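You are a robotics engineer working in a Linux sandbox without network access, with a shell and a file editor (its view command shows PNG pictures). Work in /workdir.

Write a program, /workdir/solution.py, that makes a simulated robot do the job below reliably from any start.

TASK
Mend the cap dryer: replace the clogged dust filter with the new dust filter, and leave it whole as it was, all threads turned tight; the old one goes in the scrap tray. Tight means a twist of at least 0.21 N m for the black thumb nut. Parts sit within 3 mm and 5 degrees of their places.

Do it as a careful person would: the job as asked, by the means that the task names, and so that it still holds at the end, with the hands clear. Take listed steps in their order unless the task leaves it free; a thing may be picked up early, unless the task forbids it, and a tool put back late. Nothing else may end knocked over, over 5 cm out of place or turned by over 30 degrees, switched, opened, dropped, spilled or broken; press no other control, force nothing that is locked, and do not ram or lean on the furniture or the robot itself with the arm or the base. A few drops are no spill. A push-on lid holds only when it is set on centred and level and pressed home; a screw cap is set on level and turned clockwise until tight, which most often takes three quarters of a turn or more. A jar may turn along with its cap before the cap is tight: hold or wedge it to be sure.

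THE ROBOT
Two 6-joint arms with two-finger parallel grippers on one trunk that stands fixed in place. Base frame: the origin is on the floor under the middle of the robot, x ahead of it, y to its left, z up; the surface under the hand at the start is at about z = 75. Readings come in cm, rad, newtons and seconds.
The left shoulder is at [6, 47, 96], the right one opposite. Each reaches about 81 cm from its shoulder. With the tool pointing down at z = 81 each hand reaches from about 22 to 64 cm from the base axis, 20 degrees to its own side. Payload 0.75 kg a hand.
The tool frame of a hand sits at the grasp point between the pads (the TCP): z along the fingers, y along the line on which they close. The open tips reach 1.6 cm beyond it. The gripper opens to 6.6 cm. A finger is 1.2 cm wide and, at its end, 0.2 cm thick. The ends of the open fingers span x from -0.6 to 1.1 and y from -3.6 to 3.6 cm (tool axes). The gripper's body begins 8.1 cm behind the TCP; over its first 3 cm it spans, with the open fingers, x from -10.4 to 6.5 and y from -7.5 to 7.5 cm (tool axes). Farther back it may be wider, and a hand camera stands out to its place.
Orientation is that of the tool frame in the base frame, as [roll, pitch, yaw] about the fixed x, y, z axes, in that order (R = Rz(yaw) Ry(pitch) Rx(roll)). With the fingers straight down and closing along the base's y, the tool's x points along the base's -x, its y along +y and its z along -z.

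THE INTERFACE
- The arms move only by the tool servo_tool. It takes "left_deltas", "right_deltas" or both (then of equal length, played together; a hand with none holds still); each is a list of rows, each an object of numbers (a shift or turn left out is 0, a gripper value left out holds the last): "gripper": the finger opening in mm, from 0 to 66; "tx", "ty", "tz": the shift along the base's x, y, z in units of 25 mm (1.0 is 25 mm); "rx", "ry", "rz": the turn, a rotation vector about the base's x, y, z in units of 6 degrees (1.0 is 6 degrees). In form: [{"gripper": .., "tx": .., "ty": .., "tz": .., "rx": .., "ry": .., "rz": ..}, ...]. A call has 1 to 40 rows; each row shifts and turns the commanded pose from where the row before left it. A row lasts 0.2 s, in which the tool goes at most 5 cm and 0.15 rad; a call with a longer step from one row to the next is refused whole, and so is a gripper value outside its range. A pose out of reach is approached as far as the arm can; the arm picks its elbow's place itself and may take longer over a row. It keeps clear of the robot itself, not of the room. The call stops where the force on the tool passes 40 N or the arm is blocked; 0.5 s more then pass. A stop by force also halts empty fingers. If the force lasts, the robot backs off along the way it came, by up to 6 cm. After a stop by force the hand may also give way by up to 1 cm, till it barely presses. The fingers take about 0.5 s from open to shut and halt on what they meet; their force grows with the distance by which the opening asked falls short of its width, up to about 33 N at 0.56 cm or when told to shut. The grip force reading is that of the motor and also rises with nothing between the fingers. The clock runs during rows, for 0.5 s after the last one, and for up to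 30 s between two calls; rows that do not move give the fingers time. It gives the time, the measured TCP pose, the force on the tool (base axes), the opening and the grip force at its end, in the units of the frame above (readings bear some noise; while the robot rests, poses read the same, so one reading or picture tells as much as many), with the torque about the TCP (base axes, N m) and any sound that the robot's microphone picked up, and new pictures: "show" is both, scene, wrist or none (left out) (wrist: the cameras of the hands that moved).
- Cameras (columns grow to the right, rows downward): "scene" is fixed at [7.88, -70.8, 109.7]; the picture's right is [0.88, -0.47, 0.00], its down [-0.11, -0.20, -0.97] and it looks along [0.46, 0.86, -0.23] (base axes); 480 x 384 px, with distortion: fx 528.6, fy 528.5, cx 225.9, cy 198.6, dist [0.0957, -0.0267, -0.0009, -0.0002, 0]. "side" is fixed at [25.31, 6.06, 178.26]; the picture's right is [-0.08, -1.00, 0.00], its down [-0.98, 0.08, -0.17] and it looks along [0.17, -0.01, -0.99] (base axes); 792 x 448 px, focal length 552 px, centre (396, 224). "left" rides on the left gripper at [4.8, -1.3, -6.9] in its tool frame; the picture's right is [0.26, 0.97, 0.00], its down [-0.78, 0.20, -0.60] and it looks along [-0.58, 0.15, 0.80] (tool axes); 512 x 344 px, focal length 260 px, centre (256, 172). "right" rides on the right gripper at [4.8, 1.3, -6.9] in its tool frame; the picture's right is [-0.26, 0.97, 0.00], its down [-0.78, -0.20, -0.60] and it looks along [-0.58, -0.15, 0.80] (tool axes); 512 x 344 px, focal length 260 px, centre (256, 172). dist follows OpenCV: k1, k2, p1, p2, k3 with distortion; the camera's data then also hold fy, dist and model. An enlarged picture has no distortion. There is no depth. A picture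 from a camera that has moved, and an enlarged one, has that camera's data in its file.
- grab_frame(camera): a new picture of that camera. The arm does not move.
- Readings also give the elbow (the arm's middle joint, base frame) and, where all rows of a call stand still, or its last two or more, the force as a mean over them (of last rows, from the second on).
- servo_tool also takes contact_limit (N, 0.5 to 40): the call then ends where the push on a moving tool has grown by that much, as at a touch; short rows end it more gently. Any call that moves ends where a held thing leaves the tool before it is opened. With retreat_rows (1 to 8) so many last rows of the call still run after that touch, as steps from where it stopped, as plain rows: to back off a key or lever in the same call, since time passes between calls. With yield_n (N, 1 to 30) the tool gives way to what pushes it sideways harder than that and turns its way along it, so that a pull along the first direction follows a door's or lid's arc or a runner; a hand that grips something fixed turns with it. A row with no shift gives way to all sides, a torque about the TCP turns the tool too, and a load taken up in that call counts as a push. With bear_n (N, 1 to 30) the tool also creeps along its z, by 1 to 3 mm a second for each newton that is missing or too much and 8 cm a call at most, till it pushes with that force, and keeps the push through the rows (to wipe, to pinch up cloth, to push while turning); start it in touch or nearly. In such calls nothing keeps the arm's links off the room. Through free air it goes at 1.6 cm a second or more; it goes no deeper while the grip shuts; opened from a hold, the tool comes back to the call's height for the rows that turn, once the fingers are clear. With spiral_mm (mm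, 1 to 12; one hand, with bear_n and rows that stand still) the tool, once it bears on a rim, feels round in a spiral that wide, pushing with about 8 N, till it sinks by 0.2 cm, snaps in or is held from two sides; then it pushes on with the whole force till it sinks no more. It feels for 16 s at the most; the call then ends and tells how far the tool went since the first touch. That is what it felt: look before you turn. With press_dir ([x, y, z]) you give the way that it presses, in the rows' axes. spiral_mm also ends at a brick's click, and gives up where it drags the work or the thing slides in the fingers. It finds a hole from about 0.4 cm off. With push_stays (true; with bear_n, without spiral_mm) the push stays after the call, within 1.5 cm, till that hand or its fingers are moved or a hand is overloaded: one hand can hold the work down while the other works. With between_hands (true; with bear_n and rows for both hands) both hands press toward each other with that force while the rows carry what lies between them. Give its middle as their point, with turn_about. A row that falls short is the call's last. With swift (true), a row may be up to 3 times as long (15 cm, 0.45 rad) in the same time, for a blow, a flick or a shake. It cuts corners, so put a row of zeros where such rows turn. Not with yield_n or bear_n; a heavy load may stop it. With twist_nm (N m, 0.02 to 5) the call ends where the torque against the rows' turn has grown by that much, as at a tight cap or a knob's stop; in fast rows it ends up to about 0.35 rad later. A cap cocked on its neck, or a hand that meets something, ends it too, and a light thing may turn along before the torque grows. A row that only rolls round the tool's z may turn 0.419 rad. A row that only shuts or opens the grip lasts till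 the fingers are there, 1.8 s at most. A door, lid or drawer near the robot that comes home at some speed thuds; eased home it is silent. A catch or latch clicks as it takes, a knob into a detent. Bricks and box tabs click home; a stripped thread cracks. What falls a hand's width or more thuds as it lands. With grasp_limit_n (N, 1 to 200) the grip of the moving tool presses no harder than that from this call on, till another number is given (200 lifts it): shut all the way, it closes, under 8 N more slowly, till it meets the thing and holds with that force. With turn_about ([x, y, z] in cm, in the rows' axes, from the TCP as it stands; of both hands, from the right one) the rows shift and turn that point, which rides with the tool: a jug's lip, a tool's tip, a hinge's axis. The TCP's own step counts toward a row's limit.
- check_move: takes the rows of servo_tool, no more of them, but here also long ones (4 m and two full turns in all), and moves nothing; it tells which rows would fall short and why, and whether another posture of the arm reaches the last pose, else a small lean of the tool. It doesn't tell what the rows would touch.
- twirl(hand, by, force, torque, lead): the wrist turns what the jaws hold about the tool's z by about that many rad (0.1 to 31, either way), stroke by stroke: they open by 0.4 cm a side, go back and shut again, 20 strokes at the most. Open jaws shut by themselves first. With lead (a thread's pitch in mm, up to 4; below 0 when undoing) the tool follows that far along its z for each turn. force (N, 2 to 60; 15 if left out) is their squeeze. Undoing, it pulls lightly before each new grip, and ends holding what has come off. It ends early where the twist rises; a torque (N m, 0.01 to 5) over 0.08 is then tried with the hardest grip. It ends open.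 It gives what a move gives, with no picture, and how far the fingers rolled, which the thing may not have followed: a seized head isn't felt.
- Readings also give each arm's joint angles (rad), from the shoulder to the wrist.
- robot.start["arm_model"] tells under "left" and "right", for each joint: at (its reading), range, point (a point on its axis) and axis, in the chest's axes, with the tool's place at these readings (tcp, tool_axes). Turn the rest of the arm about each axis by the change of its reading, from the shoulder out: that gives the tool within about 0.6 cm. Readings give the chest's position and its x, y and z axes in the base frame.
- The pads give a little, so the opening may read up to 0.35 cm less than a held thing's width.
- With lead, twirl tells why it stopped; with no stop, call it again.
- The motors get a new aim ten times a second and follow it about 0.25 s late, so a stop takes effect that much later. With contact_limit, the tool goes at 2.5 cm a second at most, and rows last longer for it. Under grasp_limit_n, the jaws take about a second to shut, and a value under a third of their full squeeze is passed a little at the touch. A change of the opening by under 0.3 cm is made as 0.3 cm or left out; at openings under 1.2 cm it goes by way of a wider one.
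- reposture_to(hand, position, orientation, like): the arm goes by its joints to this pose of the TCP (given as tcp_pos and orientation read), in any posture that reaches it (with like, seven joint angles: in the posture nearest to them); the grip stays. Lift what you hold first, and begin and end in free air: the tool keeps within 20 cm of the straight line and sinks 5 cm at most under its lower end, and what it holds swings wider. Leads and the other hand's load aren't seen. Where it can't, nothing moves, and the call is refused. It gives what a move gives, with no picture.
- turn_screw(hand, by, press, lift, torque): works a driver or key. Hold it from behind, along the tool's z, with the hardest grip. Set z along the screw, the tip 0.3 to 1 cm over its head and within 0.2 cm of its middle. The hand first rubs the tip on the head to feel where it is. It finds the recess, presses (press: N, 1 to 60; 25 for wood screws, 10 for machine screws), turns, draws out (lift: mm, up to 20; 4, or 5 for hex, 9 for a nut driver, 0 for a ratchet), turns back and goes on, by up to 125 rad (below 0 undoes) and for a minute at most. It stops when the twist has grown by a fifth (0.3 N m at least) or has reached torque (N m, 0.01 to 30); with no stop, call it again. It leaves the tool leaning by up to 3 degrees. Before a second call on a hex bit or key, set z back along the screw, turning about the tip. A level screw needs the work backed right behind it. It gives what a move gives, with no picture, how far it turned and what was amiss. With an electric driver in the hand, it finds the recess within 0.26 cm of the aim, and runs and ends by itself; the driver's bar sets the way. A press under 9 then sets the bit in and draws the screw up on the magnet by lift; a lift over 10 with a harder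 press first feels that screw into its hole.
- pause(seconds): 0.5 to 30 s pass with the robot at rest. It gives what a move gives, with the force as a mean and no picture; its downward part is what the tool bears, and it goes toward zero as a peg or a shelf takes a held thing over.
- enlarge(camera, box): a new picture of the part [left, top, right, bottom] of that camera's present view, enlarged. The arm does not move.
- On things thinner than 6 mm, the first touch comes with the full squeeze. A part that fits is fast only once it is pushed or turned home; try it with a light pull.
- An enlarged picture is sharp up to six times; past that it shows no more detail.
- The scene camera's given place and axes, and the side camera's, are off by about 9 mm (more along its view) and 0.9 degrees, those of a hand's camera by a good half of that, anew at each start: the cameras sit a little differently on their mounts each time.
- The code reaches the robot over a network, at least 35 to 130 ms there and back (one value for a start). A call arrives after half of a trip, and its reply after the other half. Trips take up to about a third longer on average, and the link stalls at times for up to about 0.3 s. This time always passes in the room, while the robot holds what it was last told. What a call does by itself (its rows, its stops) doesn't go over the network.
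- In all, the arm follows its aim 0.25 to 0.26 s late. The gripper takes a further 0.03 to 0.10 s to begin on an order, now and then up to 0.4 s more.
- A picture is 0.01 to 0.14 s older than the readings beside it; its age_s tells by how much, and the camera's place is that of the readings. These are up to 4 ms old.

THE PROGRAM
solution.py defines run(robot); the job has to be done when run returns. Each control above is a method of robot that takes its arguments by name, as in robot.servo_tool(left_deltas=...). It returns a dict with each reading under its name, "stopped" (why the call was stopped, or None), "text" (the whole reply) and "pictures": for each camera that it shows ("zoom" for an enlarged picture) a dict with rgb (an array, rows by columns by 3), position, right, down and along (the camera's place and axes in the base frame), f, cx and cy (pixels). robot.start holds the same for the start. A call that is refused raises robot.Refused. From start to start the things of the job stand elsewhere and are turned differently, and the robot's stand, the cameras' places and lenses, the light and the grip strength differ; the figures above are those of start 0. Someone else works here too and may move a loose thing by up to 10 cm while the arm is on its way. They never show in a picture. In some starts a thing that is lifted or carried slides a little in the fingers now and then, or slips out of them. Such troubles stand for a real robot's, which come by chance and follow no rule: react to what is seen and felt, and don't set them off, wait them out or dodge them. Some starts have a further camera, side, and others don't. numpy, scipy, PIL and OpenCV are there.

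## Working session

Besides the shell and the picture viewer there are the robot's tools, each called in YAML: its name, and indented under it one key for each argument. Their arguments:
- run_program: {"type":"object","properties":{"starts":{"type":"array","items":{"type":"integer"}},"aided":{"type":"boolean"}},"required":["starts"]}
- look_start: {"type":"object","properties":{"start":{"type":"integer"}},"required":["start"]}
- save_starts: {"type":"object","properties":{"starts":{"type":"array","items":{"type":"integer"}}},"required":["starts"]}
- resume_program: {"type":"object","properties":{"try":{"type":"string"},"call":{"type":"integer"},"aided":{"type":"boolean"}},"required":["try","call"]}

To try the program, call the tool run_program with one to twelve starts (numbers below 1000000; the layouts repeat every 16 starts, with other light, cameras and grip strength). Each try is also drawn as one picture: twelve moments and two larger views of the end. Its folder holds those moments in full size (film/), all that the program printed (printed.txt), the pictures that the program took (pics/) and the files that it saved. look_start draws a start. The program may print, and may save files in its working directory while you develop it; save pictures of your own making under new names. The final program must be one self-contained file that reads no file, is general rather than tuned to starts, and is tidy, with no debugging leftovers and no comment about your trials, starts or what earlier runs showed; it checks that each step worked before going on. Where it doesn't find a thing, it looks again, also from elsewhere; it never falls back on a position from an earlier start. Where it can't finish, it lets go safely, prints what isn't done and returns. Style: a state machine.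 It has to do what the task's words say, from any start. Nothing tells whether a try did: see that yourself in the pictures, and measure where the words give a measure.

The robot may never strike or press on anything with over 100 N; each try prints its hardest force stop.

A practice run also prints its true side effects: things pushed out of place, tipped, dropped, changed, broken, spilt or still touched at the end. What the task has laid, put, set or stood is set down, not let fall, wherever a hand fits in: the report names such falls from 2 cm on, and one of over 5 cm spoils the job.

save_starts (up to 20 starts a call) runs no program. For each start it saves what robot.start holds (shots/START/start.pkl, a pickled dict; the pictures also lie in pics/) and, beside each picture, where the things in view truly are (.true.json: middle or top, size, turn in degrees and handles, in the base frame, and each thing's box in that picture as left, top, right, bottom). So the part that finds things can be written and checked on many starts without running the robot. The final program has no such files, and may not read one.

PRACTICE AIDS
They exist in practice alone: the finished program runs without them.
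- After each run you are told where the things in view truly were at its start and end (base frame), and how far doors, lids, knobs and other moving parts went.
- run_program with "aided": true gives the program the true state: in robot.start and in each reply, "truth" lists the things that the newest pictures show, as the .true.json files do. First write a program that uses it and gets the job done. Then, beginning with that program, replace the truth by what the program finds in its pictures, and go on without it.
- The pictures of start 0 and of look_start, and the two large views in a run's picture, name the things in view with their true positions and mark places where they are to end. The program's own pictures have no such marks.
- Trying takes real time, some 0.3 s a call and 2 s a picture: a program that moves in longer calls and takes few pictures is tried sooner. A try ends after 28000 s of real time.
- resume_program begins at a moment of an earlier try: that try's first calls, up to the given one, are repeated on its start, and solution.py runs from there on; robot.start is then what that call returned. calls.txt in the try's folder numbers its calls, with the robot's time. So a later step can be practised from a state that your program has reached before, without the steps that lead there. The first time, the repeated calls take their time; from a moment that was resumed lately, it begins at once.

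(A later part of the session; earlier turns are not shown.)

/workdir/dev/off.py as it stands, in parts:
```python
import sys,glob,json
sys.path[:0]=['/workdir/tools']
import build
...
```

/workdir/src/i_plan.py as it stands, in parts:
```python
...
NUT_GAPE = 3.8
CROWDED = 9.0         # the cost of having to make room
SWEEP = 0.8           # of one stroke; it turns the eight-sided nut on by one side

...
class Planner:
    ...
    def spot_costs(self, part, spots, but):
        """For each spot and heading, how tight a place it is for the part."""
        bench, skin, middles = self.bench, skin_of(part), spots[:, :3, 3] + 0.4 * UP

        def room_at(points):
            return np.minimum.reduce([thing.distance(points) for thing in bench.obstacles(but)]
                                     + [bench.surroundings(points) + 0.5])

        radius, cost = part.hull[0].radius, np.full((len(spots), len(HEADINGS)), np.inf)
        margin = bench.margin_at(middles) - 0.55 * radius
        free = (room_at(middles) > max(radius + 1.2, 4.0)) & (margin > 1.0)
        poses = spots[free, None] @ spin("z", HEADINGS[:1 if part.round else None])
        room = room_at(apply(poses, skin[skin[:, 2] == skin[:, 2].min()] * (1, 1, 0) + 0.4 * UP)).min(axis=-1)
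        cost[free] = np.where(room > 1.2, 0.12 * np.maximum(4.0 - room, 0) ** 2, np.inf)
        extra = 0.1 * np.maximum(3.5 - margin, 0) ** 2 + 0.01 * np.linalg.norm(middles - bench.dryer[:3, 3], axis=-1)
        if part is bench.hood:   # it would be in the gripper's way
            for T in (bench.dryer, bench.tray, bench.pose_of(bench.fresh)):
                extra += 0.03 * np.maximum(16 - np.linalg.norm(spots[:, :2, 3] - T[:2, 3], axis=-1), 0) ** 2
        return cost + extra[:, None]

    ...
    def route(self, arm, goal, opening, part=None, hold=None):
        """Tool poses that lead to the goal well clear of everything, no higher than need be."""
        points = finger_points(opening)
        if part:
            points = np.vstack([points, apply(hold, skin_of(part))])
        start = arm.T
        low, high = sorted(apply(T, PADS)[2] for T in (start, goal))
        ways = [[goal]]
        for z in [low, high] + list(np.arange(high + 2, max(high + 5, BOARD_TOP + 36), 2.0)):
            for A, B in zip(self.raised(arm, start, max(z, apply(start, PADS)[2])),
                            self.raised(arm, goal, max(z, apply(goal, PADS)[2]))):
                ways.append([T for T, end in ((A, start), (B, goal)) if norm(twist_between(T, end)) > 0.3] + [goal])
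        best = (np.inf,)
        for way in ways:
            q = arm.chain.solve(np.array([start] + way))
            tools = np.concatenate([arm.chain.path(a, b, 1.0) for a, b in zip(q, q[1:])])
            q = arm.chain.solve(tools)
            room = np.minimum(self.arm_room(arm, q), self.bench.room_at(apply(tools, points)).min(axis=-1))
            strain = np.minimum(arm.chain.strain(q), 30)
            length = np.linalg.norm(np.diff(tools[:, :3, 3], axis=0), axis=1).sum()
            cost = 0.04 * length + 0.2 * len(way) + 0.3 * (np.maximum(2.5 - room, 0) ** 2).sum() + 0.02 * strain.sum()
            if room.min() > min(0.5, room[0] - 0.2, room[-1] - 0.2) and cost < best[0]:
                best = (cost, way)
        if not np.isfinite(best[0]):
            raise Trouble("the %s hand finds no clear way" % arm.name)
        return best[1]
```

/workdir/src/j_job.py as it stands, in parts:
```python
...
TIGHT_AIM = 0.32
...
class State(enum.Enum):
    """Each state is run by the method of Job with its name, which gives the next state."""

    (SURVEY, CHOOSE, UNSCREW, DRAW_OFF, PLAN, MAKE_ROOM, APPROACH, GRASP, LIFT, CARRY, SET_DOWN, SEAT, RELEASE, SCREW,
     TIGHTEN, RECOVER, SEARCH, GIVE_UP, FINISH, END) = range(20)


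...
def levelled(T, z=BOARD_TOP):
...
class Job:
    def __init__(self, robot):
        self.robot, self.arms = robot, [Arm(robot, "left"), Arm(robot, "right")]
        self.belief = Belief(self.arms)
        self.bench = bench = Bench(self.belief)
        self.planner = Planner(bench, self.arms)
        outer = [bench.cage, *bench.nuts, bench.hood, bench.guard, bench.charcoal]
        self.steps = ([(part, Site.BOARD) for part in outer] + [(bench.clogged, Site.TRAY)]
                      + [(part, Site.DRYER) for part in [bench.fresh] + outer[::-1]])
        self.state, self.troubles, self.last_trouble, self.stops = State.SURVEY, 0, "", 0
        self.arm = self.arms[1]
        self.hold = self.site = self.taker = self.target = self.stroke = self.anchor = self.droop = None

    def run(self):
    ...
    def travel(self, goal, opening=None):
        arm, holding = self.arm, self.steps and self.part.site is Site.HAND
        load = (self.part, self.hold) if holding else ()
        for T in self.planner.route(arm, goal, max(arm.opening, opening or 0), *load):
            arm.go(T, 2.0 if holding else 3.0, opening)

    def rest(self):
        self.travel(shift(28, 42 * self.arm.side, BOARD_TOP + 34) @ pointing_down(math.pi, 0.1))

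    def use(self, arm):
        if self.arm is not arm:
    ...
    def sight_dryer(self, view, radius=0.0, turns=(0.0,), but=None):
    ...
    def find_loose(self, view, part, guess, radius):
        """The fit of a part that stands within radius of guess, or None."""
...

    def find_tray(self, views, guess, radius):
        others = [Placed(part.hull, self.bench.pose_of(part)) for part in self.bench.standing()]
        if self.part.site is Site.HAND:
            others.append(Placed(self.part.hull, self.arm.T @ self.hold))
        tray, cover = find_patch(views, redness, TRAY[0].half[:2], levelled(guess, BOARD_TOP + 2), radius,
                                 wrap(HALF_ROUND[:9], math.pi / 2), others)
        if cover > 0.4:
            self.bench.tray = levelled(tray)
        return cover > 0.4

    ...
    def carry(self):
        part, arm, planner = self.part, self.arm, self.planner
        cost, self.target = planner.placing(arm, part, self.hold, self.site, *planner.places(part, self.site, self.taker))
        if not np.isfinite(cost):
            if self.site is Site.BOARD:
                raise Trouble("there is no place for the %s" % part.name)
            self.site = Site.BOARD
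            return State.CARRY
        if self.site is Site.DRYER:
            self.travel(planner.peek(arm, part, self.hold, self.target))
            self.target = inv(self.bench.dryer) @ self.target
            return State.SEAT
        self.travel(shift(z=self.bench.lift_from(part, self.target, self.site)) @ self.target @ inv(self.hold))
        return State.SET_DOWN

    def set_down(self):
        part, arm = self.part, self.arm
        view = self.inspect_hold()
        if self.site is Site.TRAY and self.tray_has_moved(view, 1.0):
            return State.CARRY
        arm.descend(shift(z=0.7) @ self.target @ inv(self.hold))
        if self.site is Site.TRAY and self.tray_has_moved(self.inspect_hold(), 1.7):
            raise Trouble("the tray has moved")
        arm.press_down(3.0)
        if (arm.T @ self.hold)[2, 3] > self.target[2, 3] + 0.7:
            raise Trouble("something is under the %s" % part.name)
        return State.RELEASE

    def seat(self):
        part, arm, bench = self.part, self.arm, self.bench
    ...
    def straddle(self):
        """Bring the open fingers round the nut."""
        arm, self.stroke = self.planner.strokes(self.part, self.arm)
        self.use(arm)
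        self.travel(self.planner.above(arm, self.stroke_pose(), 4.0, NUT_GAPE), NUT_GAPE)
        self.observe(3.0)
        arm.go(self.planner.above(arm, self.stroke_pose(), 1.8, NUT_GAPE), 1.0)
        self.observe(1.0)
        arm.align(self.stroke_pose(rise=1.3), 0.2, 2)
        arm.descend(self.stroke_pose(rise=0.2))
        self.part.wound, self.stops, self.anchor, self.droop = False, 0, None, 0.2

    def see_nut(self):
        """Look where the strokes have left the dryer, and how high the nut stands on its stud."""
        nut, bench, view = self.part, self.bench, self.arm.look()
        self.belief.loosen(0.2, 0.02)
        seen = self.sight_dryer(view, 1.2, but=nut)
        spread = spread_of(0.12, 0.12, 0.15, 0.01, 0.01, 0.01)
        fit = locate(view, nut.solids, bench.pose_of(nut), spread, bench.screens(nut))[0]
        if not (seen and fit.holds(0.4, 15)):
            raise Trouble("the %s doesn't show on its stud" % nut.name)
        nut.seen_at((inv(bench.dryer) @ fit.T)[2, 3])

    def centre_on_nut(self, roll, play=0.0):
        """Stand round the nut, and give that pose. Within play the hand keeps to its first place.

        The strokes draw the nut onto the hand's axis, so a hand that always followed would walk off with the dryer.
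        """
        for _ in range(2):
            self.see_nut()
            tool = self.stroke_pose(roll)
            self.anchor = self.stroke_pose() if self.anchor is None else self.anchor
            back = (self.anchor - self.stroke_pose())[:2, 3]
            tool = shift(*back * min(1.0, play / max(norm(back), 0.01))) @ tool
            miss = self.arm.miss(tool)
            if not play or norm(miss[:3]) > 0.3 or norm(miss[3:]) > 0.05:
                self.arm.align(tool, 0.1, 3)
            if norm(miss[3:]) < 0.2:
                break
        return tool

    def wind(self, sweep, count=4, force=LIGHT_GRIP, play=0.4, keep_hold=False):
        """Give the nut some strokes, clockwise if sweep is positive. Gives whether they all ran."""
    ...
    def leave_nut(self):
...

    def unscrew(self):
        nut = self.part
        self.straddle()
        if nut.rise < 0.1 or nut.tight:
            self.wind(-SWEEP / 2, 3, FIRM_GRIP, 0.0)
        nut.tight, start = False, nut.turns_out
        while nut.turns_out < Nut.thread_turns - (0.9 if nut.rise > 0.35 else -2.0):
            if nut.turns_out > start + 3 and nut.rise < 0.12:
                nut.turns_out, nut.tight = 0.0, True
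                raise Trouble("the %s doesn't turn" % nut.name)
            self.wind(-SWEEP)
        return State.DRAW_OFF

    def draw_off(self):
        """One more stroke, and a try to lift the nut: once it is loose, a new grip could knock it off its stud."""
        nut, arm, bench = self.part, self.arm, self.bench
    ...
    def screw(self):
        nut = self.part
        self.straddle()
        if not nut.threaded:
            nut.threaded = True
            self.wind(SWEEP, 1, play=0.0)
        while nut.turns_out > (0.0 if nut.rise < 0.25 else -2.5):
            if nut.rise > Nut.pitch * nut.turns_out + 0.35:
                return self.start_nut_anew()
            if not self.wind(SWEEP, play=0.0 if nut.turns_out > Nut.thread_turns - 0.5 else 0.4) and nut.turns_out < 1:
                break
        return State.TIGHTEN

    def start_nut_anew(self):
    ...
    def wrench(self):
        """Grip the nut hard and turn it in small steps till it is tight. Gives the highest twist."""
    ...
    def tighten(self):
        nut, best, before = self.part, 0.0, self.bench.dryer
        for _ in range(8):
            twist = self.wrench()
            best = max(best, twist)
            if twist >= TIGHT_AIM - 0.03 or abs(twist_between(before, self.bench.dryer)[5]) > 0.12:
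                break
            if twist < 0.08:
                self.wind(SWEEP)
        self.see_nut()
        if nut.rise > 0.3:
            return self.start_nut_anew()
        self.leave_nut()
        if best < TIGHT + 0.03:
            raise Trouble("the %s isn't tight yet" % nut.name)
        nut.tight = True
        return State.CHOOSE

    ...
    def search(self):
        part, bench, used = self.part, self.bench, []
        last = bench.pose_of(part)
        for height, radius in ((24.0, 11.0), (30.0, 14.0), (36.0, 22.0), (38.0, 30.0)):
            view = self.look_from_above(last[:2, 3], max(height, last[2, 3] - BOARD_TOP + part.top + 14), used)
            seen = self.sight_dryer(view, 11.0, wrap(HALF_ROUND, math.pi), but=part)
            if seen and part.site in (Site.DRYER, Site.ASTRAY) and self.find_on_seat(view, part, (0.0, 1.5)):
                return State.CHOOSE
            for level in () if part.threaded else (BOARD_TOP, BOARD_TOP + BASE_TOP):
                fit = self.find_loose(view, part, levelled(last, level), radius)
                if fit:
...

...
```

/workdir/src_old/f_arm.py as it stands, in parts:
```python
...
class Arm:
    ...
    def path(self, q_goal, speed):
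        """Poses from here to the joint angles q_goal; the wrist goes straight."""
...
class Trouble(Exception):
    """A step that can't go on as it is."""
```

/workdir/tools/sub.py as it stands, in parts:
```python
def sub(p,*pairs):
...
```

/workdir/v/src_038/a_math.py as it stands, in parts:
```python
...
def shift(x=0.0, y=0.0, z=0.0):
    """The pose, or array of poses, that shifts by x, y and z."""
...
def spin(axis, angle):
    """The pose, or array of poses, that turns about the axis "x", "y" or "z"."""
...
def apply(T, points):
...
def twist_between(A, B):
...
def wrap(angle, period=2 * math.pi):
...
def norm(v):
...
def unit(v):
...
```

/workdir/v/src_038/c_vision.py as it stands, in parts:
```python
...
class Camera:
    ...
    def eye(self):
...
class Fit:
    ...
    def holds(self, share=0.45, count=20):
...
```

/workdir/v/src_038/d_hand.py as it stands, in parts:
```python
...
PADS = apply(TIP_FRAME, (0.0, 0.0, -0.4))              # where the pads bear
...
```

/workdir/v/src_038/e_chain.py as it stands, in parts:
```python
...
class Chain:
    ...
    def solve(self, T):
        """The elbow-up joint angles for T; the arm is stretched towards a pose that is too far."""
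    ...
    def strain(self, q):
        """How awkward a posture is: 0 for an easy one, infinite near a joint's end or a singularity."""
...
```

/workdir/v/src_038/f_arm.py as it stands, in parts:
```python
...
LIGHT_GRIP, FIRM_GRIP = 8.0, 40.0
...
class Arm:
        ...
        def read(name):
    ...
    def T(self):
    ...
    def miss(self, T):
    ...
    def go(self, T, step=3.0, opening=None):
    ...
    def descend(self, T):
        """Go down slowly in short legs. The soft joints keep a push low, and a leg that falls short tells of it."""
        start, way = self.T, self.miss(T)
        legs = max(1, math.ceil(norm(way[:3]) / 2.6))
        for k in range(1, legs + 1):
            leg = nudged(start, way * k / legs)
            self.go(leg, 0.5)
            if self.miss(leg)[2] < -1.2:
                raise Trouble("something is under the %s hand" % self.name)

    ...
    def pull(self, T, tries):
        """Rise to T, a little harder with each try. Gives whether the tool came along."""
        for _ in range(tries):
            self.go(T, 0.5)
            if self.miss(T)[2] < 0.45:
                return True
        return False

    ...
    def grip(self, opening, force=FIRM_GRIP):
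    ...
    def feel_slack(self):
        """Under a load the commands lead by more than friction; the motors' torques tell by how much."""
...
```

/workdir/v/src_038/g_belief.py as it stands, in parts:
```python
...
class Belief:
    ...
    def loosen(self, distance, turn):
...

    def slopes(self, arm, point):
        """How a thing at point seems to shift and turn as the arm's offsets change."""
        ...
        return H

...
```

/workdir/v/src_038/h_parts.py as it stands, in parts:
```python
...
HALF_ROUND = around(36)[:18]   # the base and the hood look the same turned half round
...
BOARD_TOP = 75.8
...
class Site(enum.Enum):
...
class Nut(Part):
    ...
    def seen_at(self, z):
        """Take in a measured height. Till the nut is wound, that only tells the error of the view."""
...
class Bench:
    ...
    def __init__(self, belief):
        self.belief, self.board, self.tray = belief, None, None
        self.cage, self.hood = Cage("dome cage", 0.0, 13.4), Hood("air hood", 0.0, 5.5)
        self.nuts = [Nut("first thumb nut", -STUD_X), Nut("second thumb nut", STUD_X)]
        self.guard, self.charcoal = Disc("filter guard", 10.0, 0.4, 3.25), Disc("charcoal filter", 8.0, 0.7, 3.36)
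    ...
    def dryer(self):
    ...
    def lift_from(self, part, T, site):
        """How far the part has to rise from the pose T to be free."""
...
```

View /workdir/v/m.png

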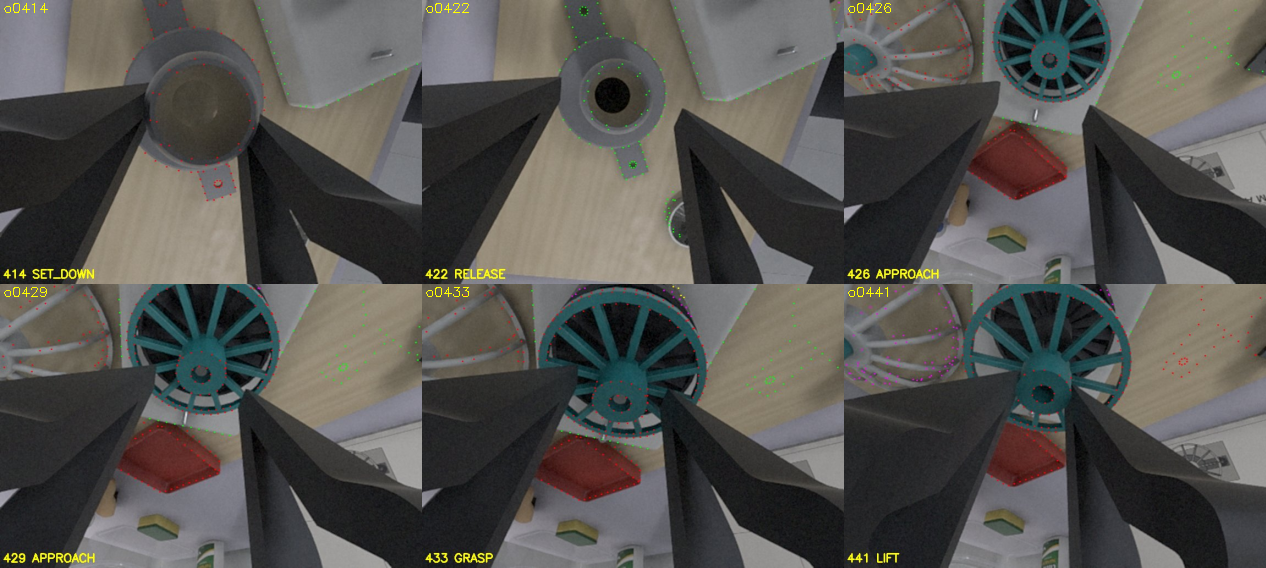

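```bash
cd /workdir && cp -r src v/src_039 && cat tools/sub.py && cat src/a_math.py src/e_chain.py src/d_hand.py && cat /tmp/pt.sh
```

```text
def sub(p,*pairs):
    p='/workdir/'+p; s=open(p).read()
    for a,b in pairs:
        if isinstance(a,tuple):
            i=s.index(a[0]); j=s.index(a[1],i); s=s[:i]+b+s[j:]
        else:
            assert s.count(a)==1,(p,a,s.count(a)); s=s.replace(a,b)
    open(p,'w').write(s)
"""Mend the cap dryer: strip it, scrap the clogged dust filter, fit the new one and build it up again.

Lengths are in cm and angles in rad. Everything is found by fitting models of the parts to the edges in the
hand cameras' pictures; the same pictures correct the arms' joint readings. The job runs as a state machine.
"""
import enum
import math

import cv2
import numpy as np
from numpy.linalg import inv
from scipy.spatial.transform import Rotation


class Trouble(Exception):
    """A step can't go on as it is."""


# ---------------------------------------------------------------- poses

UP = np.array([0.0, 0.0, 1.0])
STILL = np.zeros(6)


def shift(x=0.0, y=0.0, z=0.0):
    """The pose, or array of poses, that shifts by x, y and z."""
    offset = np.stack(np.broadcast_arrays(x, y, z), axis=-1)
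    T = np.zeros(offset.shape[:-1] + (4, 4)) + np.eye(4)
    T[..., :3, 3] = offset
    return T


def spin(axis, angle):
    """The pose, or array of poses, that turns about the axis "x", "y" or "z"."""
    k = "xyz".index(axis)
    i, j = (k + 1) % 3, (k + 2) % 3
    T = np.zeros(np.shape(angle) + (4, 4)) + np.eye(4)
    T[..., i, i] = T[..., j, j] = np.cos(angle)
    T[..., j, i], T[..., i, j] = np.sin(angle), -np.sin(angle)
    return T


def pose(position, rotation):
    T = shift(*position)
    T[:3, :3] = rotation
    return T


def upright(x, y, z, yaw=0.0):
    return shift(x, y, z) @ spin("z", yaw)


def apply(T, points):
    points = np.asarray(points, float)
    if points.ndim == 1:
        return T[..., :3, :3] @ points + T[..., :3, 3]
    return points @ np.swapaxes(T[..., :3, :3], -1, -2) + T[..., None, :3, 3]


def nudged(T, twist):
    """T shifted by twist[:3] and turned about its own origin by twist[3:], both in the outer axes."""
    return pose(T[:3, 3] + twist[:3], cv2.Rodrigues(np.array(twist[3:], float))[0] @ T[:3, :3])


def twist_between(A, B):
    return np.r_[B[:3, 3] - A[:3, 3], Rotation.from_matrix(B[:3, :3] @ A[:3, :3].T).as_rotvec()]


def yaw_of(T):
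    return np.arctan2(T[..., 1, 0], T[..., 0, 0])


def tilt_of(T):
    return math.acos(min(1.0, max(-1.0, T[2, 2])))


def wrap(angle, period=2 * math.pi):
    return (angle + period / 2) % period - period / 2


def norm(v):
    return float(np.linalg.norm(v))


def unit(v):
    return v / np.maximum(np.linalg.norm(v, axis=-1, keepdims=True), 1e-9)


def skew(v):
    return np.array([[0, -v[2], v[1]], [v[2], 0, -v[0]], [-v[1], v[0], 0]])


def around(count):
    return 2 * math.pi * np.arange(count) / count


def grid(*axes):
    return np.stack(np.meshgrid(*axes, indexing="ij"), axis=-1).reshape(-1, len(axes))


def span(low, high, step):
    return np.linspace(low, high, math.ceil((high - low) / step) + 1)


def spread_of(*sigmas):
    return np.diag(np.array(sigmas, float) ** 2)
# ---------------------------------------------------------------- arm kinematics

MOVING = [0, 1, 3, 4, 5, 6]   # the entries of a seven-angle reading that are joints


class Chain:
    """A turret, two links and a spherical wrist. Angles and poses may come in arrays."""

    def __init__(self, model, chest):
        at, points = np.array(model["at"], float)[MOVING], np.array(model["point"], float)[MOVING]
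        self.limits = np.array(model["range"], float)[MOVING]
        self.sense = float(np.sign(model["axis"][0][2]))
        self.shoulder = points[1] + chest
        upper = points[2] - points[1]
        self.upper, self.fore, self.hand = norm(upper), norm(points[4] - points[2]), norm(model["tcp"] - points[4])
        self.crook = math.atan2((spin("z", -self.sense * at[0])[:3, :3] @ upper)[0], upper[2]) - at[1]

    def frames(self, q):
        """The poses of the turret, the elbow, the wrist and the tool."""
        turn, lift, fold, roll, pitch, twist = np.moveaxis(q, -1, 0)
        turret = shift(*self.shoulder) @ spin("z", self.sense * turn)
        elbow = turret @ spin("y", lift + self.crook) @ shift(z=self.upper) @ spin("y", fold - self.crook)
        wrist = elbow @ shift(z=self.fore) @ spin("z", self.sense * roll) @ spin("y", pitch)
        return turret, elbow, wrist, wrist @ spin("z", self.sense * twist) @ shift(z=self.hand)

    def forward(self, q):
        return self.frames(q)[3]

    def jacobian(self, q):
        turret, elbow, wrist, tool = self.frames(q)
        axes = np.array([self.sense * UP, turret[:3, 1], turret[:3, 1],
                         self.sense * elbow[:3, 2], wrist[:3, 1], self.sense * wrist[:3, 2]])
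        points = np.array([frame[:3, 3] for frame in (turret, turret, elbow, wrist, wrist, wrist)])
        return np.vstack([np.cross(axes, tool[:3, 3] - points).T, axes.T])

    def wrist_of(self, T):
        return T[..., :3, 3] - self.hand * T[..., :3, 2]

    def solve(self, T):
        """The elbow-up joint angles for T; the arm is stretched towards a pose that is too far."""
        x, y, z = np.moveaxis(self.wrist_of(T) - self.shoulder, -1, 0)
        a, b, turn = self.upper, self.fore, np.arctan2(y, x)
        fold = np.arccos(np.clip((x * x + y * y + z * z - a * a - b * b) / (2 * a * b), -1, 1))
        lift = np.arctan2(np.hypot(x, y), z) - np.arctan2(b * np.sin(fold), a + b * np.cos(fold))
        R = spin("y", -lift - fold) @ spin("z", -turn) @ T
        return np.stack([self.sense * turn, lift - self.crook, fold + self.crook,
                         self.sense * np.arctan2(R[..., 1, 2], R[..., 0, 2]), np.arccos(np.clip(R[..., 2, 2], -1, 1)),
                         self.sense * np.arctan2(R[..., 2, 1], -R[..., 2, 0])], axis=-1)

    def strain(self, q):
        """How awkward a posture is: 0 for an easy one, infinite near a joint's end or a singularity."""
        room = np.minimum(q - self.limits[:, 0], self.limits[:, 1] - q)
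        spare = np.stack([room[..., 1], room[..., 2], 2 * room[..., 4], room[..., 5] - 0.1, q[..., 2] - self.crook - 0.1,
                          q[..., 4] - 0.2, 1.5 - np.abs(q[..., 3])], axis=-1)
        return np.where((spare > 0.1).all(axis=-1), (8 * np.maximum(0.55 - spare, 0) ** 2).sum(axis=-1), np.inf)

    def path(self, start, goal, step):
        """Tool poses between two postures, at most step apart; the wrist goes straight and its joints evenly."""
        A, B = self.forward(start), self.forward(goal)
        change = np.abs(goal - start)
        turn = change[3:].max() + change[0] if change[5] > 1.2 else 1.1 * norm(twist_between(A, B)[3:])
        count = max(1, math.ceil(max(norm(B[:3, 3] - A[:3, 3]) / step, turn / 0.11)))
        share = np.arange(count + 1)[:, None] / count
        poses = self.forward(start + share * (goal - start))
        poses[:, :3, 3] += self.wrist_of(A) + share * (self.wrist_of(B) - self.wrist_of(A)) - self.wrist_of(poses)
        return poses
# ---------------------------------------------------------------- the gripper

TIP_FRAME = shift(0.27, 0.0, 1.5) @ spin("y", 0.062)   # between the finger tips, in the tool frame
PADS = apply(TIP_FRAME, (0.0, 0.0, -0.4))              # where the pads bear


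def pointing_down(heading, lean):
    """The tool with its camera towards heading, leaning that way."""
    return spin("z", heading) @ spin("x", math.pi) @ spin("y", -np.asarray(lean))


def finger_edges(opening):
    """Samples of the three straight edges of each finger that stand against the background."""
    rows, y = [], opening / 2
    for s in (-1, 1):
        inner, outer = np.array([-0.273, s * 0.089, -1]), np.array([0.273, s * 0.423, -1])
        near, far = np.array([0.497, s * (y + 0.222), 0]), np.array([-0.497, s * y, 0])
        rows += [line_samples((-0.42, s * y, 0), (0.42, s * y, 0), (0, -0.3 * s, 1), 0.1),
                 line_samples(far + 0.15 * inner, far + 3.3 * inner, (-1, -0.3 * s, 0), 0.15),
                 line_samples(near + 0.15 * outer, near + 3.3 * outer, (1, 0.5 * s, 0), 0.15)]
    return carried(TIP_FRAME, stack(rows))


def finger_screen(T, opening):
    """What the fingers hide from their camera."""
    solids, y = [], opening / 2
    for s in (-1, 1):
        solids.append(Convex([(0, 0, 1, 0), (0, 0, -1, 5.2), (1, 0, 0.273, 0.5), (-1, 0, 0.273, 0.5),
                              (0, -s, -0.089, -y), (0, s, 0.423, y + 0.23)]))
        solids.append(Convex([(0, 0, 1, -4.9), (0, 0, -1, 9), (1, 0, 0, 2.6), (-1, 0, 0, 2.4),
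                              (1, 0, 1, -3.1), (0, -s, 0, -y - 0.4), (0, s, 0, y + 2.4)]))
    return Placed(solids, T @ TIP_FRAME)


def finger_points(opening):
    """Points along the fingers' corners, in the tool frame."""
    h, sx, sy, outer = grid((0, 0.7, 1.5, 2.5, 4, 5.5, 7.5), (-1, 1), (-1, 1), (0, 1)).T
    y = opening / 2 + np.where(outer, np.minimum(0.23 + 0.423 * h, 2.4), 0.089 * h)
    return apply(TIP_FRAME, np.c_[sx * (0.5 + 0.273 * h), sy * y, -h])


def body_points(side):
    """Points on the gripper's rail, motor and camera, in the tool frame."""
    boxes = [Box(2.5, 7.5, -11.5, -8.1), Box(3.95, 2.4, -14.0, -8.3, x=-6.45),
             Box(2.1, 1.25, -10.0, -6.3, x=4.6, y=-1.45 * side)]
    return np.vstack([box.skin() for box in boxes])


def nominal_mount(side):
    along = unit(np.array([-0.577, side * 0.153, 0.802]))
    right = unit(np.cross(along, UP))
    return pose((4.77, -side * 1.26, -7.0), np.c_[right, np.cross(along, right), along])


def fit_mount(shots, nominal):
    """The camera's pose in the tool frame, fitted to the fingers in (picture, opening) pairs."""
    views = [(View(picture, nominal), finger_edges(opening)) for picture, opening in shots]
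    moves = grid(*[span(-1.44, 1.44, 0.12)] * 3)
    score = -0.02 * (moves ** 2).sum(axis=1)
    for view, rows in views:
        rows, light = rows[::2], np.log(view.tones[..., 0])
        normals = view.normals(rows)[1]
        pixels = view.project(rows[None, :, :3] - moves[:, None])[0]
        contrast = view.sample(pixels + 3 * normals, light) - view.sample(pixels - 3 * normals, light)
        score += np.clip(contrast, -0.3, 0.3).mean(axis=1)
    fit, weight = Fit(shift(*moves[score.argmax()]) @ nominal), inv(spread_of(0.5, 0.5, 0.5, 0.006, 0.006, 0.006))
    for reach in (8, 5, 3, 2, 2):
        measures = []
        for view, rows in views:
            view.T = fit.T
            rows = rows[view.shows(rows[:, :3])]
            pixels, normals = view.normals(rows)
            measures.append((-view.slopes(rows[:, :3], normals, view.eye),
                             *view.nearest_edges(pixels, normals, reach, brighter_outside=True)))
        fit = fit_step(measures, reach, twist_between(fit.T, nominal), weight, fit.T)
    return fit
cd /workdir; for n in "$@"; do python3 dev/plan_test.py $n > v/plan_$n.txt 2>&1; done
```

```bash
cd /workdir && cat src/b_solids.py; ls dev tools
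```

```text
# ---------------------------------------------------------------- solids: their outlines, what they hide, how near they are


def line_samples(a, b, outward, step):
    """Rows of point, tangent and outward direction along a straight edge."""
    a, b = np.asarray(a, float), np.asarray(b, float)
    n = max(1, int(norm(b - a) / step))
    points = a + ((np.arange(n) + 0.5) / n)[:, None] * (b - a)
    return np.hstack([points, np.tile(np.r_[unit(b - a), outward], (n, 1))])


def stack(rows):
    return np.vstack(rows) if rows else np.zeros((0, 9))


def carried(T, rows):
    return np.c_[apply(T, rows[:, :3]), rows[:, 3:6] @ T[:3, :3].T, rows[:, 6:] @ T[:3, :3].T]


def crosses_planes(normals, offsets, eye, points):
    """Whether the sight lines to the points pass through the convex region normals . x <= offsets."""
    room = offsets - normals @ eye
    rate = (points - eye) @ normals.T
    rate = np.where(np.abs(rate) < 1e-9, 1e-9, rate)
    reach = room / rate
    enter = np.where(rate < 0, reach, 0.0).max(axis=1)
    leave = np.where(rate > 0, reach, 1.0).min(axis=1)
    return np.maximum(enter, 0.0) < np.minimum(leave, 1.0)


def corner_distance(*beyond):
    """The signed distance from a solid, given how far a point lies beyond each pair of its faces."""
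    return np.sqrt(sum(np.maximum(b, 0) ** 2 for b in beyond)) + np.minimum(np.maximum.reduce(beyond), 0)


class Convex:
    """A convex region that only hides things."""

    def __init__(self, planes):
        planes = np.array(planes, float)
        self.normals, self.offsets = planes[:, :3], planes[:, 3]

    def hides(self, eye, points, grow):
        return crosses_planes(self.normals, self.offsets + grow, eye, points)


class Box:
    """An upright box with rounded edges; with top_only, just the edges of its top show."""

    def __init__(self, half_x, half_y, bottom, top, radius=0.0, x=0.0, y=0.0, top_only=False):
        self.middle = np.array([x, y, (bottom + top) / 2])
        self.half = np.array([half_x, half_y, (top - bottom) / 2])
        self.radius, self.top_only = radius, top_only

    def outline(self, eye, step):
        eye, core, rows, axes = eye - self.middle, self.half - self.radius, [], np.eye(3)
        for k, i, j in ((0, 1, 2), (1, 0, 2), (2, 0, 1)):
            for si, sj in ((-1, -1), (-1, 1), (1, -1), (1, 1)):
                if self.top_only and (k == 2 or sj < 0):
                    continue
                corner = self.middle + si * core[i] * axes[i] + sj * core[j] * axes[j]
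                for a in self.grazing_angles(si * eye[i] - core[i], sj * eye[j] - core[j]):
                    out = si * math.cos(a) * axes[i] + sj * math.sin(a) * axes[j]
                    at = corner + self.radius * out
                    rows.append(line_samples(at - core[k] * axes[k], at + core[k] * axes[k], out, step))
        return stack(rows)

    def grazing_angles(self, u, v):
        """Where round an edge the sight lines from (u, v) graze it."""
        if not self.radius:
            return [0.0] if v > 0 else [math.pi / 2] if u > 0 else []
        half = math.acos(min(1.0, self.radius / math.hypot(u, v)))
        return [a for a in (wrap(math.atan2(v, u) + s * half) for s in (-1, 1)) if 0 <= a <= math.pi / 2]

    def hides(self, eye, points, grow):
        half = self.half - 0.3 * self.radius + grow
        return crosses_planes(np.vstack([np.eye(3), -np.eye(3)]), np.r_[half, half],
                              eye - self.middle, points - self.middle)

    def distance(self, points):
        return corner_distance(*(np.abs(points[..., k] - self.middle[k]) - self.half[k] for k in range(3)))

    def skin(self):
        points = grid(*(span(-h, h, step) for h, step in zip(self.half, (1.7, 1.7, 3.0))))
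        return self.middle + points[(np.abs(points) > self.half - 1e-6).any(axis=1)]


class Ring:
    """A level circle that hides nothing; with near_only, just its near half shows."""

    def __init__(self, radius, z, x=0.0, near_only=False):
        self.radius, self.middle, self.near_only = radius, np.array([x, 0.0, z]), near_only

    def outline(self, eye, step):
        a = around(max(16, int(2 * math.pi * self.radius / step)))
        out = np.c_[np.cos(a), np.sin(a), 0 * a]
        rows = np.c_[self.middle + self.radius * out, np.cross(UP, out), out]
        return rows[out @ (eye - self.middle) >= self.radius] if self.near_only else rows

    def hides(self, eye, points, grow):
        return np.zeros(len(points), bool)


class Ribs:
    """So many round rods about the z axis, each through the (radius, z) corners."""

    def __init__(self, count, corners, radius):
        corners = apply(spin("z", around(count)), [(r, 0.0, z) for r, z in corners])
        self.starts, self.ways = corners[:, :-1].reshape(-1, 3), np.diff(corners, axis=1).reshape(-1, 3)
        self.radius = radius

    def outline(self, eye, step):
        count = math.ceil(np.linalg.norm(self.ways, axis=1).mean() / (2 * step))
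        points = np.vstack([self.starts + (k + 0.5) / count * self.ways for k in range(count)])
        along = np.tile(unit(self.ways), (count, 1))
        out = unit(np.cross(along, eye - points))
        return np.vstack([np.c_[points + side * self.radius * out, along, side * out] for side in (-1, 1)])

    def hides(self, eye, points, grow):
        depth, rays, starts = np.linalg.norm(points - eye, axis=1), unit(points - eye), self.starts - eye
        start_depth, way_depth = rays @ starts.T, rays @ self.ways.T
        a = (self.ways ** 2).sum(axis=1) - way_depth ** 2
        b = (starts * self.ways).sum(axis=1) - start_depth * way_depth
        share = np.clip(-b / np.maximum(a, 1e-9), 0, 1)
        apart = (starts ** 2).sum(axis=1) - start_depth ** 2 + share * (2 * b + share * a)
        nearer = start_depth + share * way_depth < depth[:, None] + self.radius
        return ((apart < (self.radius + grow) ** 2) & nearer).any(axis=1)


class Cylinder:
    """An upright cylinder; drawn names its edges that show: t(op), s(ides), b(ottom)."""

    def __init__(self, radius, bottom, top, x=0.0, drawn="tsb"):
        self.radius, self.bottom, self.top, self.x, self.drawn = radius, bottom, top, x, drawn

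    def outline(self, eye, step):
        rows = [Ring(self.radius, z, self.x, key == "b").outline(eye, step)
                for key, z in (("t", self.top), ("b", self.bottom)) if key in self.drawn]
        away = math.hypot(eye[0] - self.x, eye[1])
        if "s" in self.drawn and away > 1.1 * self.radius:
            for side in (-1, 1):
                a = math.atan2(eye[1], eye[0] - self.x) + side * math.acos(self.radius / away)
                out = np.array([math.cos(a), math.sin(a), 0.0])
                foot = self.radius * out + (self.x, 0, 0)
                rows.append(line_samples(foot + self.bottom * UP, foot + self.top * UP, out, step))
        return stack(rows)

    def hides(self, eye, points, grow):
        start, way = eye - (self.x, 0, 0), points - eye
        a = np.maximum((way[:, :2] ** 2).sum(axis=1), 1e-9)
        b = way[:, :2] @ start[:2]
        gap = b * b - a * (start[:2] @ start[:2] - (self.radius + grow) ** 2)
        root = np.sqrt(np.maximum(gap, 0))
        rise = np.where(np.abs(way[:, 2]) < 1e-9, 1e-9, way[:, 2])
        s0, s1 = (self.bottom - grow - start[2]) / rise, (self.top + grow - start[2]) / rise
        enter = np.maximum.reduce([(-b - root) / a, np.minimum(s0, s1), np.zeros(len(a))])
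        leave = np.minimum.reduce([(-b + root) / a, np.maximum(s0, s1), np.ones(len(a))])
        return (gap > 0) & (enter < leave)

    def distance(self, points):
        return corner_distance(np.hypot(points[..., 0] - self.x, points[..., 1]) - self.radius,
                               np.abs(points[..., 2] - (self.top + self.bottom) / 2) - (self.top - self.bottom) / 2)

    def skin(self):
        a, z = grid(around(max(8, int(4 * self.radius))), span(self.bottom, self.top, 4.0)).T
        return np.c_[self.x + self.radius * np.cos(a), self.radius * np.sin(a), z]


class Placed:
    """Solids at a pose, which together are a solid again."""

    def __init__(self, solids, T):
        self.solids, self.T, self.back = solids, T, inv(T)

    def outline(self, eye, step):
        return carried(self.T, stack([solid.outline(apply(self.back, eye), step) for solid in self.solids]))

    def hides(self, eye, points, grow):
        return hidden(self.solids, apply(self.back, eye), apply(self.back, points), grow)

    def distance(self, points):
        points = apply(self.back, points)
        return np.minimum.reduce([solid.distance(points) for solid in self.solids])


def hidden(solids, eye, points, grow):
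    """Which points lie behind any of the solids."""
    mask = np.zeros(len(points), bool)
    for solid in solids:
        mask |= solid.hides(eye, points, grow)
    return mask
dev:
__pycache__
e3.py
err0.py
exp1.py
exp2.py
exp3.py
fing0.py
geo0.py
harness.py
hdr.py
lib0.py
load.py
off.py
parfit.py
plan_test.py
rec.py
ribfit.py
slack.py
slack2.py
slack3.py
strk.py
t1.py
t2.py
t3.py
t4.py
t5.py
t6.py
t7.py
tau.py
tq.py

tools:
__pycache__
build.py
joints.py
lg.sh
mont.py
plot.py
sub.py
summ.py
trace.py
```

```bash
cd /workdir && cat > /tmp/e1.py <<'EOF'
import sys; sys.path.insert(0,'/workdir/tools')
from sub import sub
sub('src/f_arm.py',
(('''        start, way = self.T, self.miss(T)
''','''            self.go(leg, 0.5)
            if self.miss(leg)'''),
'''        for leg in self.chain.path(self.posture, self.chain.solve(T), 2.6)[1:-1].tolist() + [T]:
'''))
s=open('/workdir/src/f_arm.py').read()
s=s.replace("for leg in self.chain.path(self.posture, self.chain.solve(T), 2.6)[1:-1].tolist() + [T]:","for leg in [*self.chain.path(self.posture, self.chain.solve(T), 2.6)[1:-1], T]:")
open('/workdir/src/f_arm.py','w').write(s)
sub('src/g_belief.py',
('''    def slopes(self, arm, point):''','''    def dragged(self, x, way):
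        """The dryer's point at x has been drawn that way; its other end has trailed after it."""
        along = self.dryer[:3, 0]
        self.dryer = shift(*way) @ self.dryer @ shift(x) @ spin("z", np.cross(along, way)[2] / (2 * x)) @ shift(-x)
        self.loosen(0.3, 0.03)

    def slopes(self, arm, point):'''))
sub('src/h_parts.py',
('''        self.belief, self.board, self.tray = belief, None, None
''','''        self.belief, self.board, self.tray = belief, None, None
        self.bad_spots = []   # where a part couldn't be set down
'''))
sub('src/i_plan.py',
('''SWEEP = 0.8 ''','''HEADROOM = 14.5       # above this over the board, no loose part can be in the way
SWEEP = 0.8 '''),
('''        if part is bench.hood:   # it would''','''        for T in bench.bad_spots:
            extra += np.maximum(part.bulk + 8 - np.linalg.norm(spots[:, :2, 3] - T[:2, 3], axis=-1), 0)
        if part is bench.hood:   # it would'''),
('''"""Tool poses that lead to the goal well clear of everything, no higher than need be."""''','''"""Tool poses that lead to the goal well clear of everything; longer ways go over the loose parts' heads."""'''),
('''            length = np.linalg.norm(np.diff(tools[:, :3, 3], axis=0), axis=1).sum()
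            cost = 0.04 * length + 0.2 * len(way) + 0.3 * (np.maximum(2.5 - room, 0) ** 2).sum() + 0.02 * strain.sum()
''','''            steps = np.diff(apply(tools, PADS), axis=0)
            is_low = apply(tools[1:], points)[..., 2].min(axis=-1) < BOARD_TOP + HEADROOM
            length = np.linalg.norm(steps, axis=1).sum() + 4 * np.linalg.norm(steps[is_low, :2], axis=1).sum()
            cost = 0.04 * length + 0.2 * len(way) + 0.3 * (np.maximum(2.5 - room, 0) ** 2).sum() + 0.02 * strain.sum()
'''))
sub('src/j_job.py',
('''    (SURVEY, CHOOSE, UNSCREW, DRAW_OFF, PLAN, MAKE_ROOM, APPROACH, GRASP, LIFT, CARRY, SET_DOWN, SEAT, RELEASE, SCREW,
     TIGHTEN, RECOVER, SEARCH, GIVE_UP, FINISH, END) = range(20)''','''    (SURVEY, CHOOSE, UNSCREW, DRAW_OFF, PLAN, MAKE_ROOM, APPROACH, GRASP, LIFT, CARRY, SET_DOWN, SEAT, RELEASE, SCREW,
     HAUL_BACK, TIGHTEN, RECOVER, SEARCH, GIVE_UP, FINISH, END) = range(21)'''),
('''        self.hold = self.site = self.taker = self.target = self.stroke = self.anchor = self.droop = None
''','''        self.hold = self.site = self.taker = self.target = self.stroke = self.anchor = self.droop = self.home = None
        self.creep, self.hauls = np.eye(4), 0   # how the strokes have moved the dryer from its home
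'''),
('''        for T in self.planner.route(arm, goal, max(arm.opening, opening or 0), *load):
            arm.go(T, 2.0 if holding else 3.0, opening)
''','''        for T in self.planner.route(arm, goal, max(arm.opening, opening or 0), *load):
            way = arm.miss(T)
            if holding and -way[2] > max(2.0, norm(way[:2])):
                arm.descend(T)
            else:
                arm.go(T, 2.0 if holding else 3.0, opening)
'''),
('''        self.travel(shift(z=self.bench.lift_from(part, self.target, self.site)) @ self.target @ inv(self.hold))
''','''        self.bench.bad_spots.append(self.target)   # till the part stands there
        self.travel(shift(z=self.bench.lift_from(part, self.target, self.site)) @ self.target @ inv(self.hold))
'''),
('''            raise Trouble("something is under the %s" % part.name)
        return State.RELEASE
''','''            raise Trouble("something is under the %s" % part.name)
        self.bench.bad_spots.pop()
        return State.RELEASE
'''),
('''        self.part.wound, self.stops, self.anchor, self.droop = False, 0, None, 0.2
''','''        self.part.wound, self.stops, self.anchor, self.droop = False, 0, None, 0.2
        self.home = self.bench.dryer @ inv(self.creep)
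'''),
('''        nut.seen_at((inv(bench.dryer) @ fit.T)[2, 3])
''','''        nut.seen_at((inv(bench.dryer) @ fit.T)[2, 3])
        self.creep = inv(self.home) @ bench.dryer
'''),
('''    def unscrew(self):
''','''    def way_home(self):
        return ((self.home - self.bench.dryer) @ self.part.seat)[:3, 3] * (1, 1, 0)

    def has_crept(self, distance):
        """Whether the nut's end of the dryer is that far from home, while the nut is fit to draw it by."""
        return norm(self.way_home()) > distance and 0.5 < self.part.turns_out < 4.0 and self.hauls < 8

    def haul_back(self):
        nut, arm = self.part, self.arm
        self.hauls += 1
        for _ in range(4):
            tool, way = self.centre_on_nut(0.0), self.way_home()
            goal = shift(*unit(way) * min(norm(way), 1.6)) @ tool
            if norm(way) < 0.6 or not np.isfinite(arm.chain.strain(arm.chain.solve(goal))):
                break
            arm.grip(0.0, 2 * LIGHT_GRIP)
            start = arm.T
            arm.pull(goal, 3)
            arm.feel_slack()
            arm.go(arm.T, 0.5)
            arm.grip(NUT_GAPE)
            self.belief.dragged(nut.seat[0, 3], (arm.T - start)[:3, 3] * (1, 1, 0))
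        self.leave_nut()
        return State.CHOOSE

    def unscrew(self):
'''),
('''            self.wind(-SWEEP)
        return State.DRAW_OFF
''','''            self.wind(-SWEEP)
            if self.has_crept(2.0):
                return State.HAUL_BACK
        return State.DRAW_OFF
'''),
(('''            self.wind(SWEEP, 1, play=0.0)
''','''        return State.TIGHTEN
'''),'''            for count in (1, 3):
                self.wind(SWEEP, count, play=0.0)
        while nut.turns_out > 0.5:
            if nut.rise > Nut.pitch * nut.turns_out + 0.35:
                return self.start_nut_anew()
            if self.has_crept(1.3):
                return State.HAUL_BACK
            if not self.wind(SWEEP) and nut.turns_out < 1:
                break
'''),
(('''        nut, best, before = self.part''','''        self.see_nut()
        if nut.rise > 0.3'''),'''        """Strokes on a tight nut would drag the dryer along, so the last part of the thread is felt for."""
        nut, best, before = self.part, 0.0, self.bench.dryer
        for _ in range(16):
            twist = self.wrench()
            best = max(best, twist)
            if twist >= TIGHT_AIM - 0.03 or abs(twist_between(before, self.bench.dryer)[5]) > 0.12:
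                break
            if twist < 0.08 and nut.rise > 0.25:
                self.wind(SWEEP)
'''),
('''        if nut.rise > 0.3:
''','''        if nut.rise > 0.35:
'''),
('''            seen = self.sight_dryer(view, 11.0, wrap(HALF_ROUND, math.pi), but=part)
''','''            seen = self.sight_dryer(view, 11.0, wrap(HALF_ROUND, math.pi), but=part)
            self.find_bulky_parts(view)
'''),
('''    def find_tray(self, views''','''    def find_bulky_parts(self, view):
        """Bring the places of the waiting hood and cage up to date, as far as the view shows them."""
        for part in (self.bench.hood, self.bench.cage):
            for radius in (1.5, 11.0) if part.site is Site.BOARD and part is not self.part else ():
                fit = self.find_loose(view, part, levelled(part.pose), radius)
                if fit and fit.holds(0.5, 60):
                    part.pose = fit.T
                    break

    def find_tray(self, views'''))
sub('src/f_arm.py',
('''        """Rise to T, a little harder with each try. Gives whether the tool came along."""
        for _ in range(tries):
            self.go(T, 0.5)
            if self.miss(T)[2] < 0.45:
''','''        """Draw towards T, a little harder with each try. Gives whether the tool came along."""
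        way = unit(self.miss(T)[:3])
        for _ in range(tries):
            self.go(T, 0.5)
            if self.miss(T)[:3] @ way < 0.45:
'''))
EOF
python3 /tmp/e1.py && python3 tools/build.py && sed -n '/def descend/,/def align/p' src/f_arm.py; cat dev/plan_test.py
```

```text
2093 lines
    def descend(self, T):
        """Go down slowly in short legs. The soft joints keep a push low, and a leg that falls short tells of it."""
        for leg in [*self.chain.path(self.posture, self.chain.solve(T), 2.6)[1:-1], T]:
            self.go(leg, 0.5)
            if self.miss(leg)[2] < -1.2:
                raise Trouble("something is under the %s hand" % self.name)

    def align(self, T, within, tries=6):
exec(open('/workdir/dev/load.py').read())
import json,time,types
def truth(n):
    seen={}
    for f in glob.glob(f'/workdir/shots/{n}/pics/*.true.json'):
        for t in json.load(open(f))['things']: seen[t['name']]=t
    return seen
def setup(n):
    start=pickle.load(open(f'/workdir/shots/{n}/start.pkl','rb')); robot=types.SimpleNamespace(start=start)
    arms=[Arm(robot,'left'),Arm(robot,'right')]; B=Belief(arms); bench=Bench(B); t=truth(n)
    def P(name,dy=0): return upright(*t[name]['centre'][:2],BOARD_TOP,np.radians(t[name]['yaw']+dy))
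    B.dryer=P('dryer base'); bench.board=P('cap dryer board',90); bench.tray=P('scrap tray'); bench.fresh.pose=P('dust filter'); bench.fresh.site=Site.BOARD
    return arms,bench,Planner(bench,arms)
def lean(T): return np.degrees(np.arccos(-T[2,2]))
def jump(arm,T): arm.q=arm.chain.solve(T)
def draw(bench,name):
    im=np.full((500,800,3),255,np.uint8)
    def px(p): return np.int32(np.c_[400-8*p[:,1],650-8*p[:,0]])
    for sol,T in [([Box(*BOARD_HALF,-.8,0)],bench.board),(TRAY,bench.tray),([BASE],bench.dryer)]+[(p.hull,bench.pose_of(p)) for p in bench.standing()]:
        for s in sol:
            for u in px(apply(T,s.skin())): cv2.circle(im,tuple(map(int,u)),1,(0,0,0),-1)
    cv2.putText(im,name,(10,30),0,1,(0,0,255),2); cv2.imwrite(f'/workdir/v/plan_{name}.png',im)
def test(n,verbose=True):
    arms,b,pl=setup(n); busy=None; out=[]
    for a in arms: jump(a,shift(28,42*a.side,110)@pointing_down(np.pi,0))
    steps=[(b.cage,Site.BOARD),(b.nuts[0],Site.BOARD),(b.nuts[1],Site.BOARD),(b.hood,Site.BOARD),(b.guard,Site.BOARD),(b.charcoal,Site.BOARD),(b.clogged,Site.TRAY)]+[(p,Site.DRYER) for p in (b.fresh,b.charcoal,b.guard,b.hood,*b.nuts,b.cage)]
    def strokes(part):
        arm,T=pl.strokes(part,busy); sweep=.8; T=b.pose_of(part)@T; q=arm.chain.solve(T)
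        w=pl.route(arm,pl.above(arm,T,3,3.8),3.8); jump(arm,pl.above(arm,T,3,3.8))
        print('   strokes',arm.name,'lean %.0f side %.0f sweep %.2f strain %.2f room %.2f way %d'%(lean(T),np.degrees(np.arcsin(T[2,1])),sweep,arm.chain.strain(q),pl.arm_room(arm,q),len(w)),q); return arm
    shifted=[]
    while steps:
        part,site=steps[0]
        if isinstance(part,Nut) and site is Site.BOARD and part.threaded: busy=strokes(part); part.comes_off(); part.threaded=False
        while True:
            t0=time.time()
            way=pl.transfer(part,site,busy)
            if not np.isfinite(way[0]) or (way[0]>CROWDED and b.cage.site is Site.BOARD and part is not b.cage and not b.cage.shifted):
                way=None
                w=[p for p in b.standing(part) if p.site is Site.BOARD and not p.shifted]
                if not w: raise Trouble('no way '+part.name)
                p=max(w,key=lambda p:p.bulk); p.site=Site.ASTRAY; p.shifted=True; steps.insert(0,(p,Site.BOARD)); print('  MAKE ROOM for',part.name); break
            c0,arm,hold,target,taker=way; busy=arm
            T=b.pose_of(part)@inv(hold); rise=part.clear-part.seat[2,3] if part.site is Site.DRYER else 2.5
            w0=pl.route(arm,pl.above(arm,T,part.top-part.grip+4.5,part.gape),part.gape); jump(arm,shift(z=rise)@T); s0=arm.chain.strain(arm.q); r0=pl.arm_room(arm,arm.chain.solve(T),but=part)
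            part.site=Site.HAND
            c,P=pl.placing(arm,part,hold,target,*pl.places(part,target,taker)); G=P@inv(hold); extra=''
            if target is Site.DRYER:
                pk=pl.peek(arm,part,hold,P); over=shift(z=part.clear-part.seat[2,3])@G
                extra='peek %s blur %s over %s'%((pk-over)[:3,3],np.array(pl.blur(arm,part,pk,hold)),np.array(pl.blur(arm,part,over,hold)))
            else: pk=over=shift(z=4 if target is Site.TRAY else 2.5)@G
            w1=pl.route(arm,pk,part.width,part,hold); jump(arm,over)
            print(' %-19s %-5s -> %-5s lean %2.0f strain %.1f %.1f room %.1f %.1f cost %.1f at %s ways %d %d top %.0f %.1fs %s'%(part.name,arm.name,target.name,lean(T),s0,arm.chain.strain(arm.q),r0,pl.arm_room(arm,arm.chain.solve(G)),c,P[:2,3].round(0),len(w0),len(w1),max((W@hold)[2,3] for W in w1)-BOARD_TOP,time.time()-t0,extra))
            part.site=target; part.pose=P
            if target is site: steps.pop(0); break
        if way is None: continue
        if isinstance(part,Nut) and site is Site.DRYER: busy=strokes(part); part.wound=True; part.seen_at(6.0)
        if part is b.clogged: draw(b,str(n))
if __name__=='__main__':
    for n in map(int,sys.argv[1:]):
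        print('LAYOUT',n)
        try: test(n)
        except Trouble as e: print('  !!!!',e)
```

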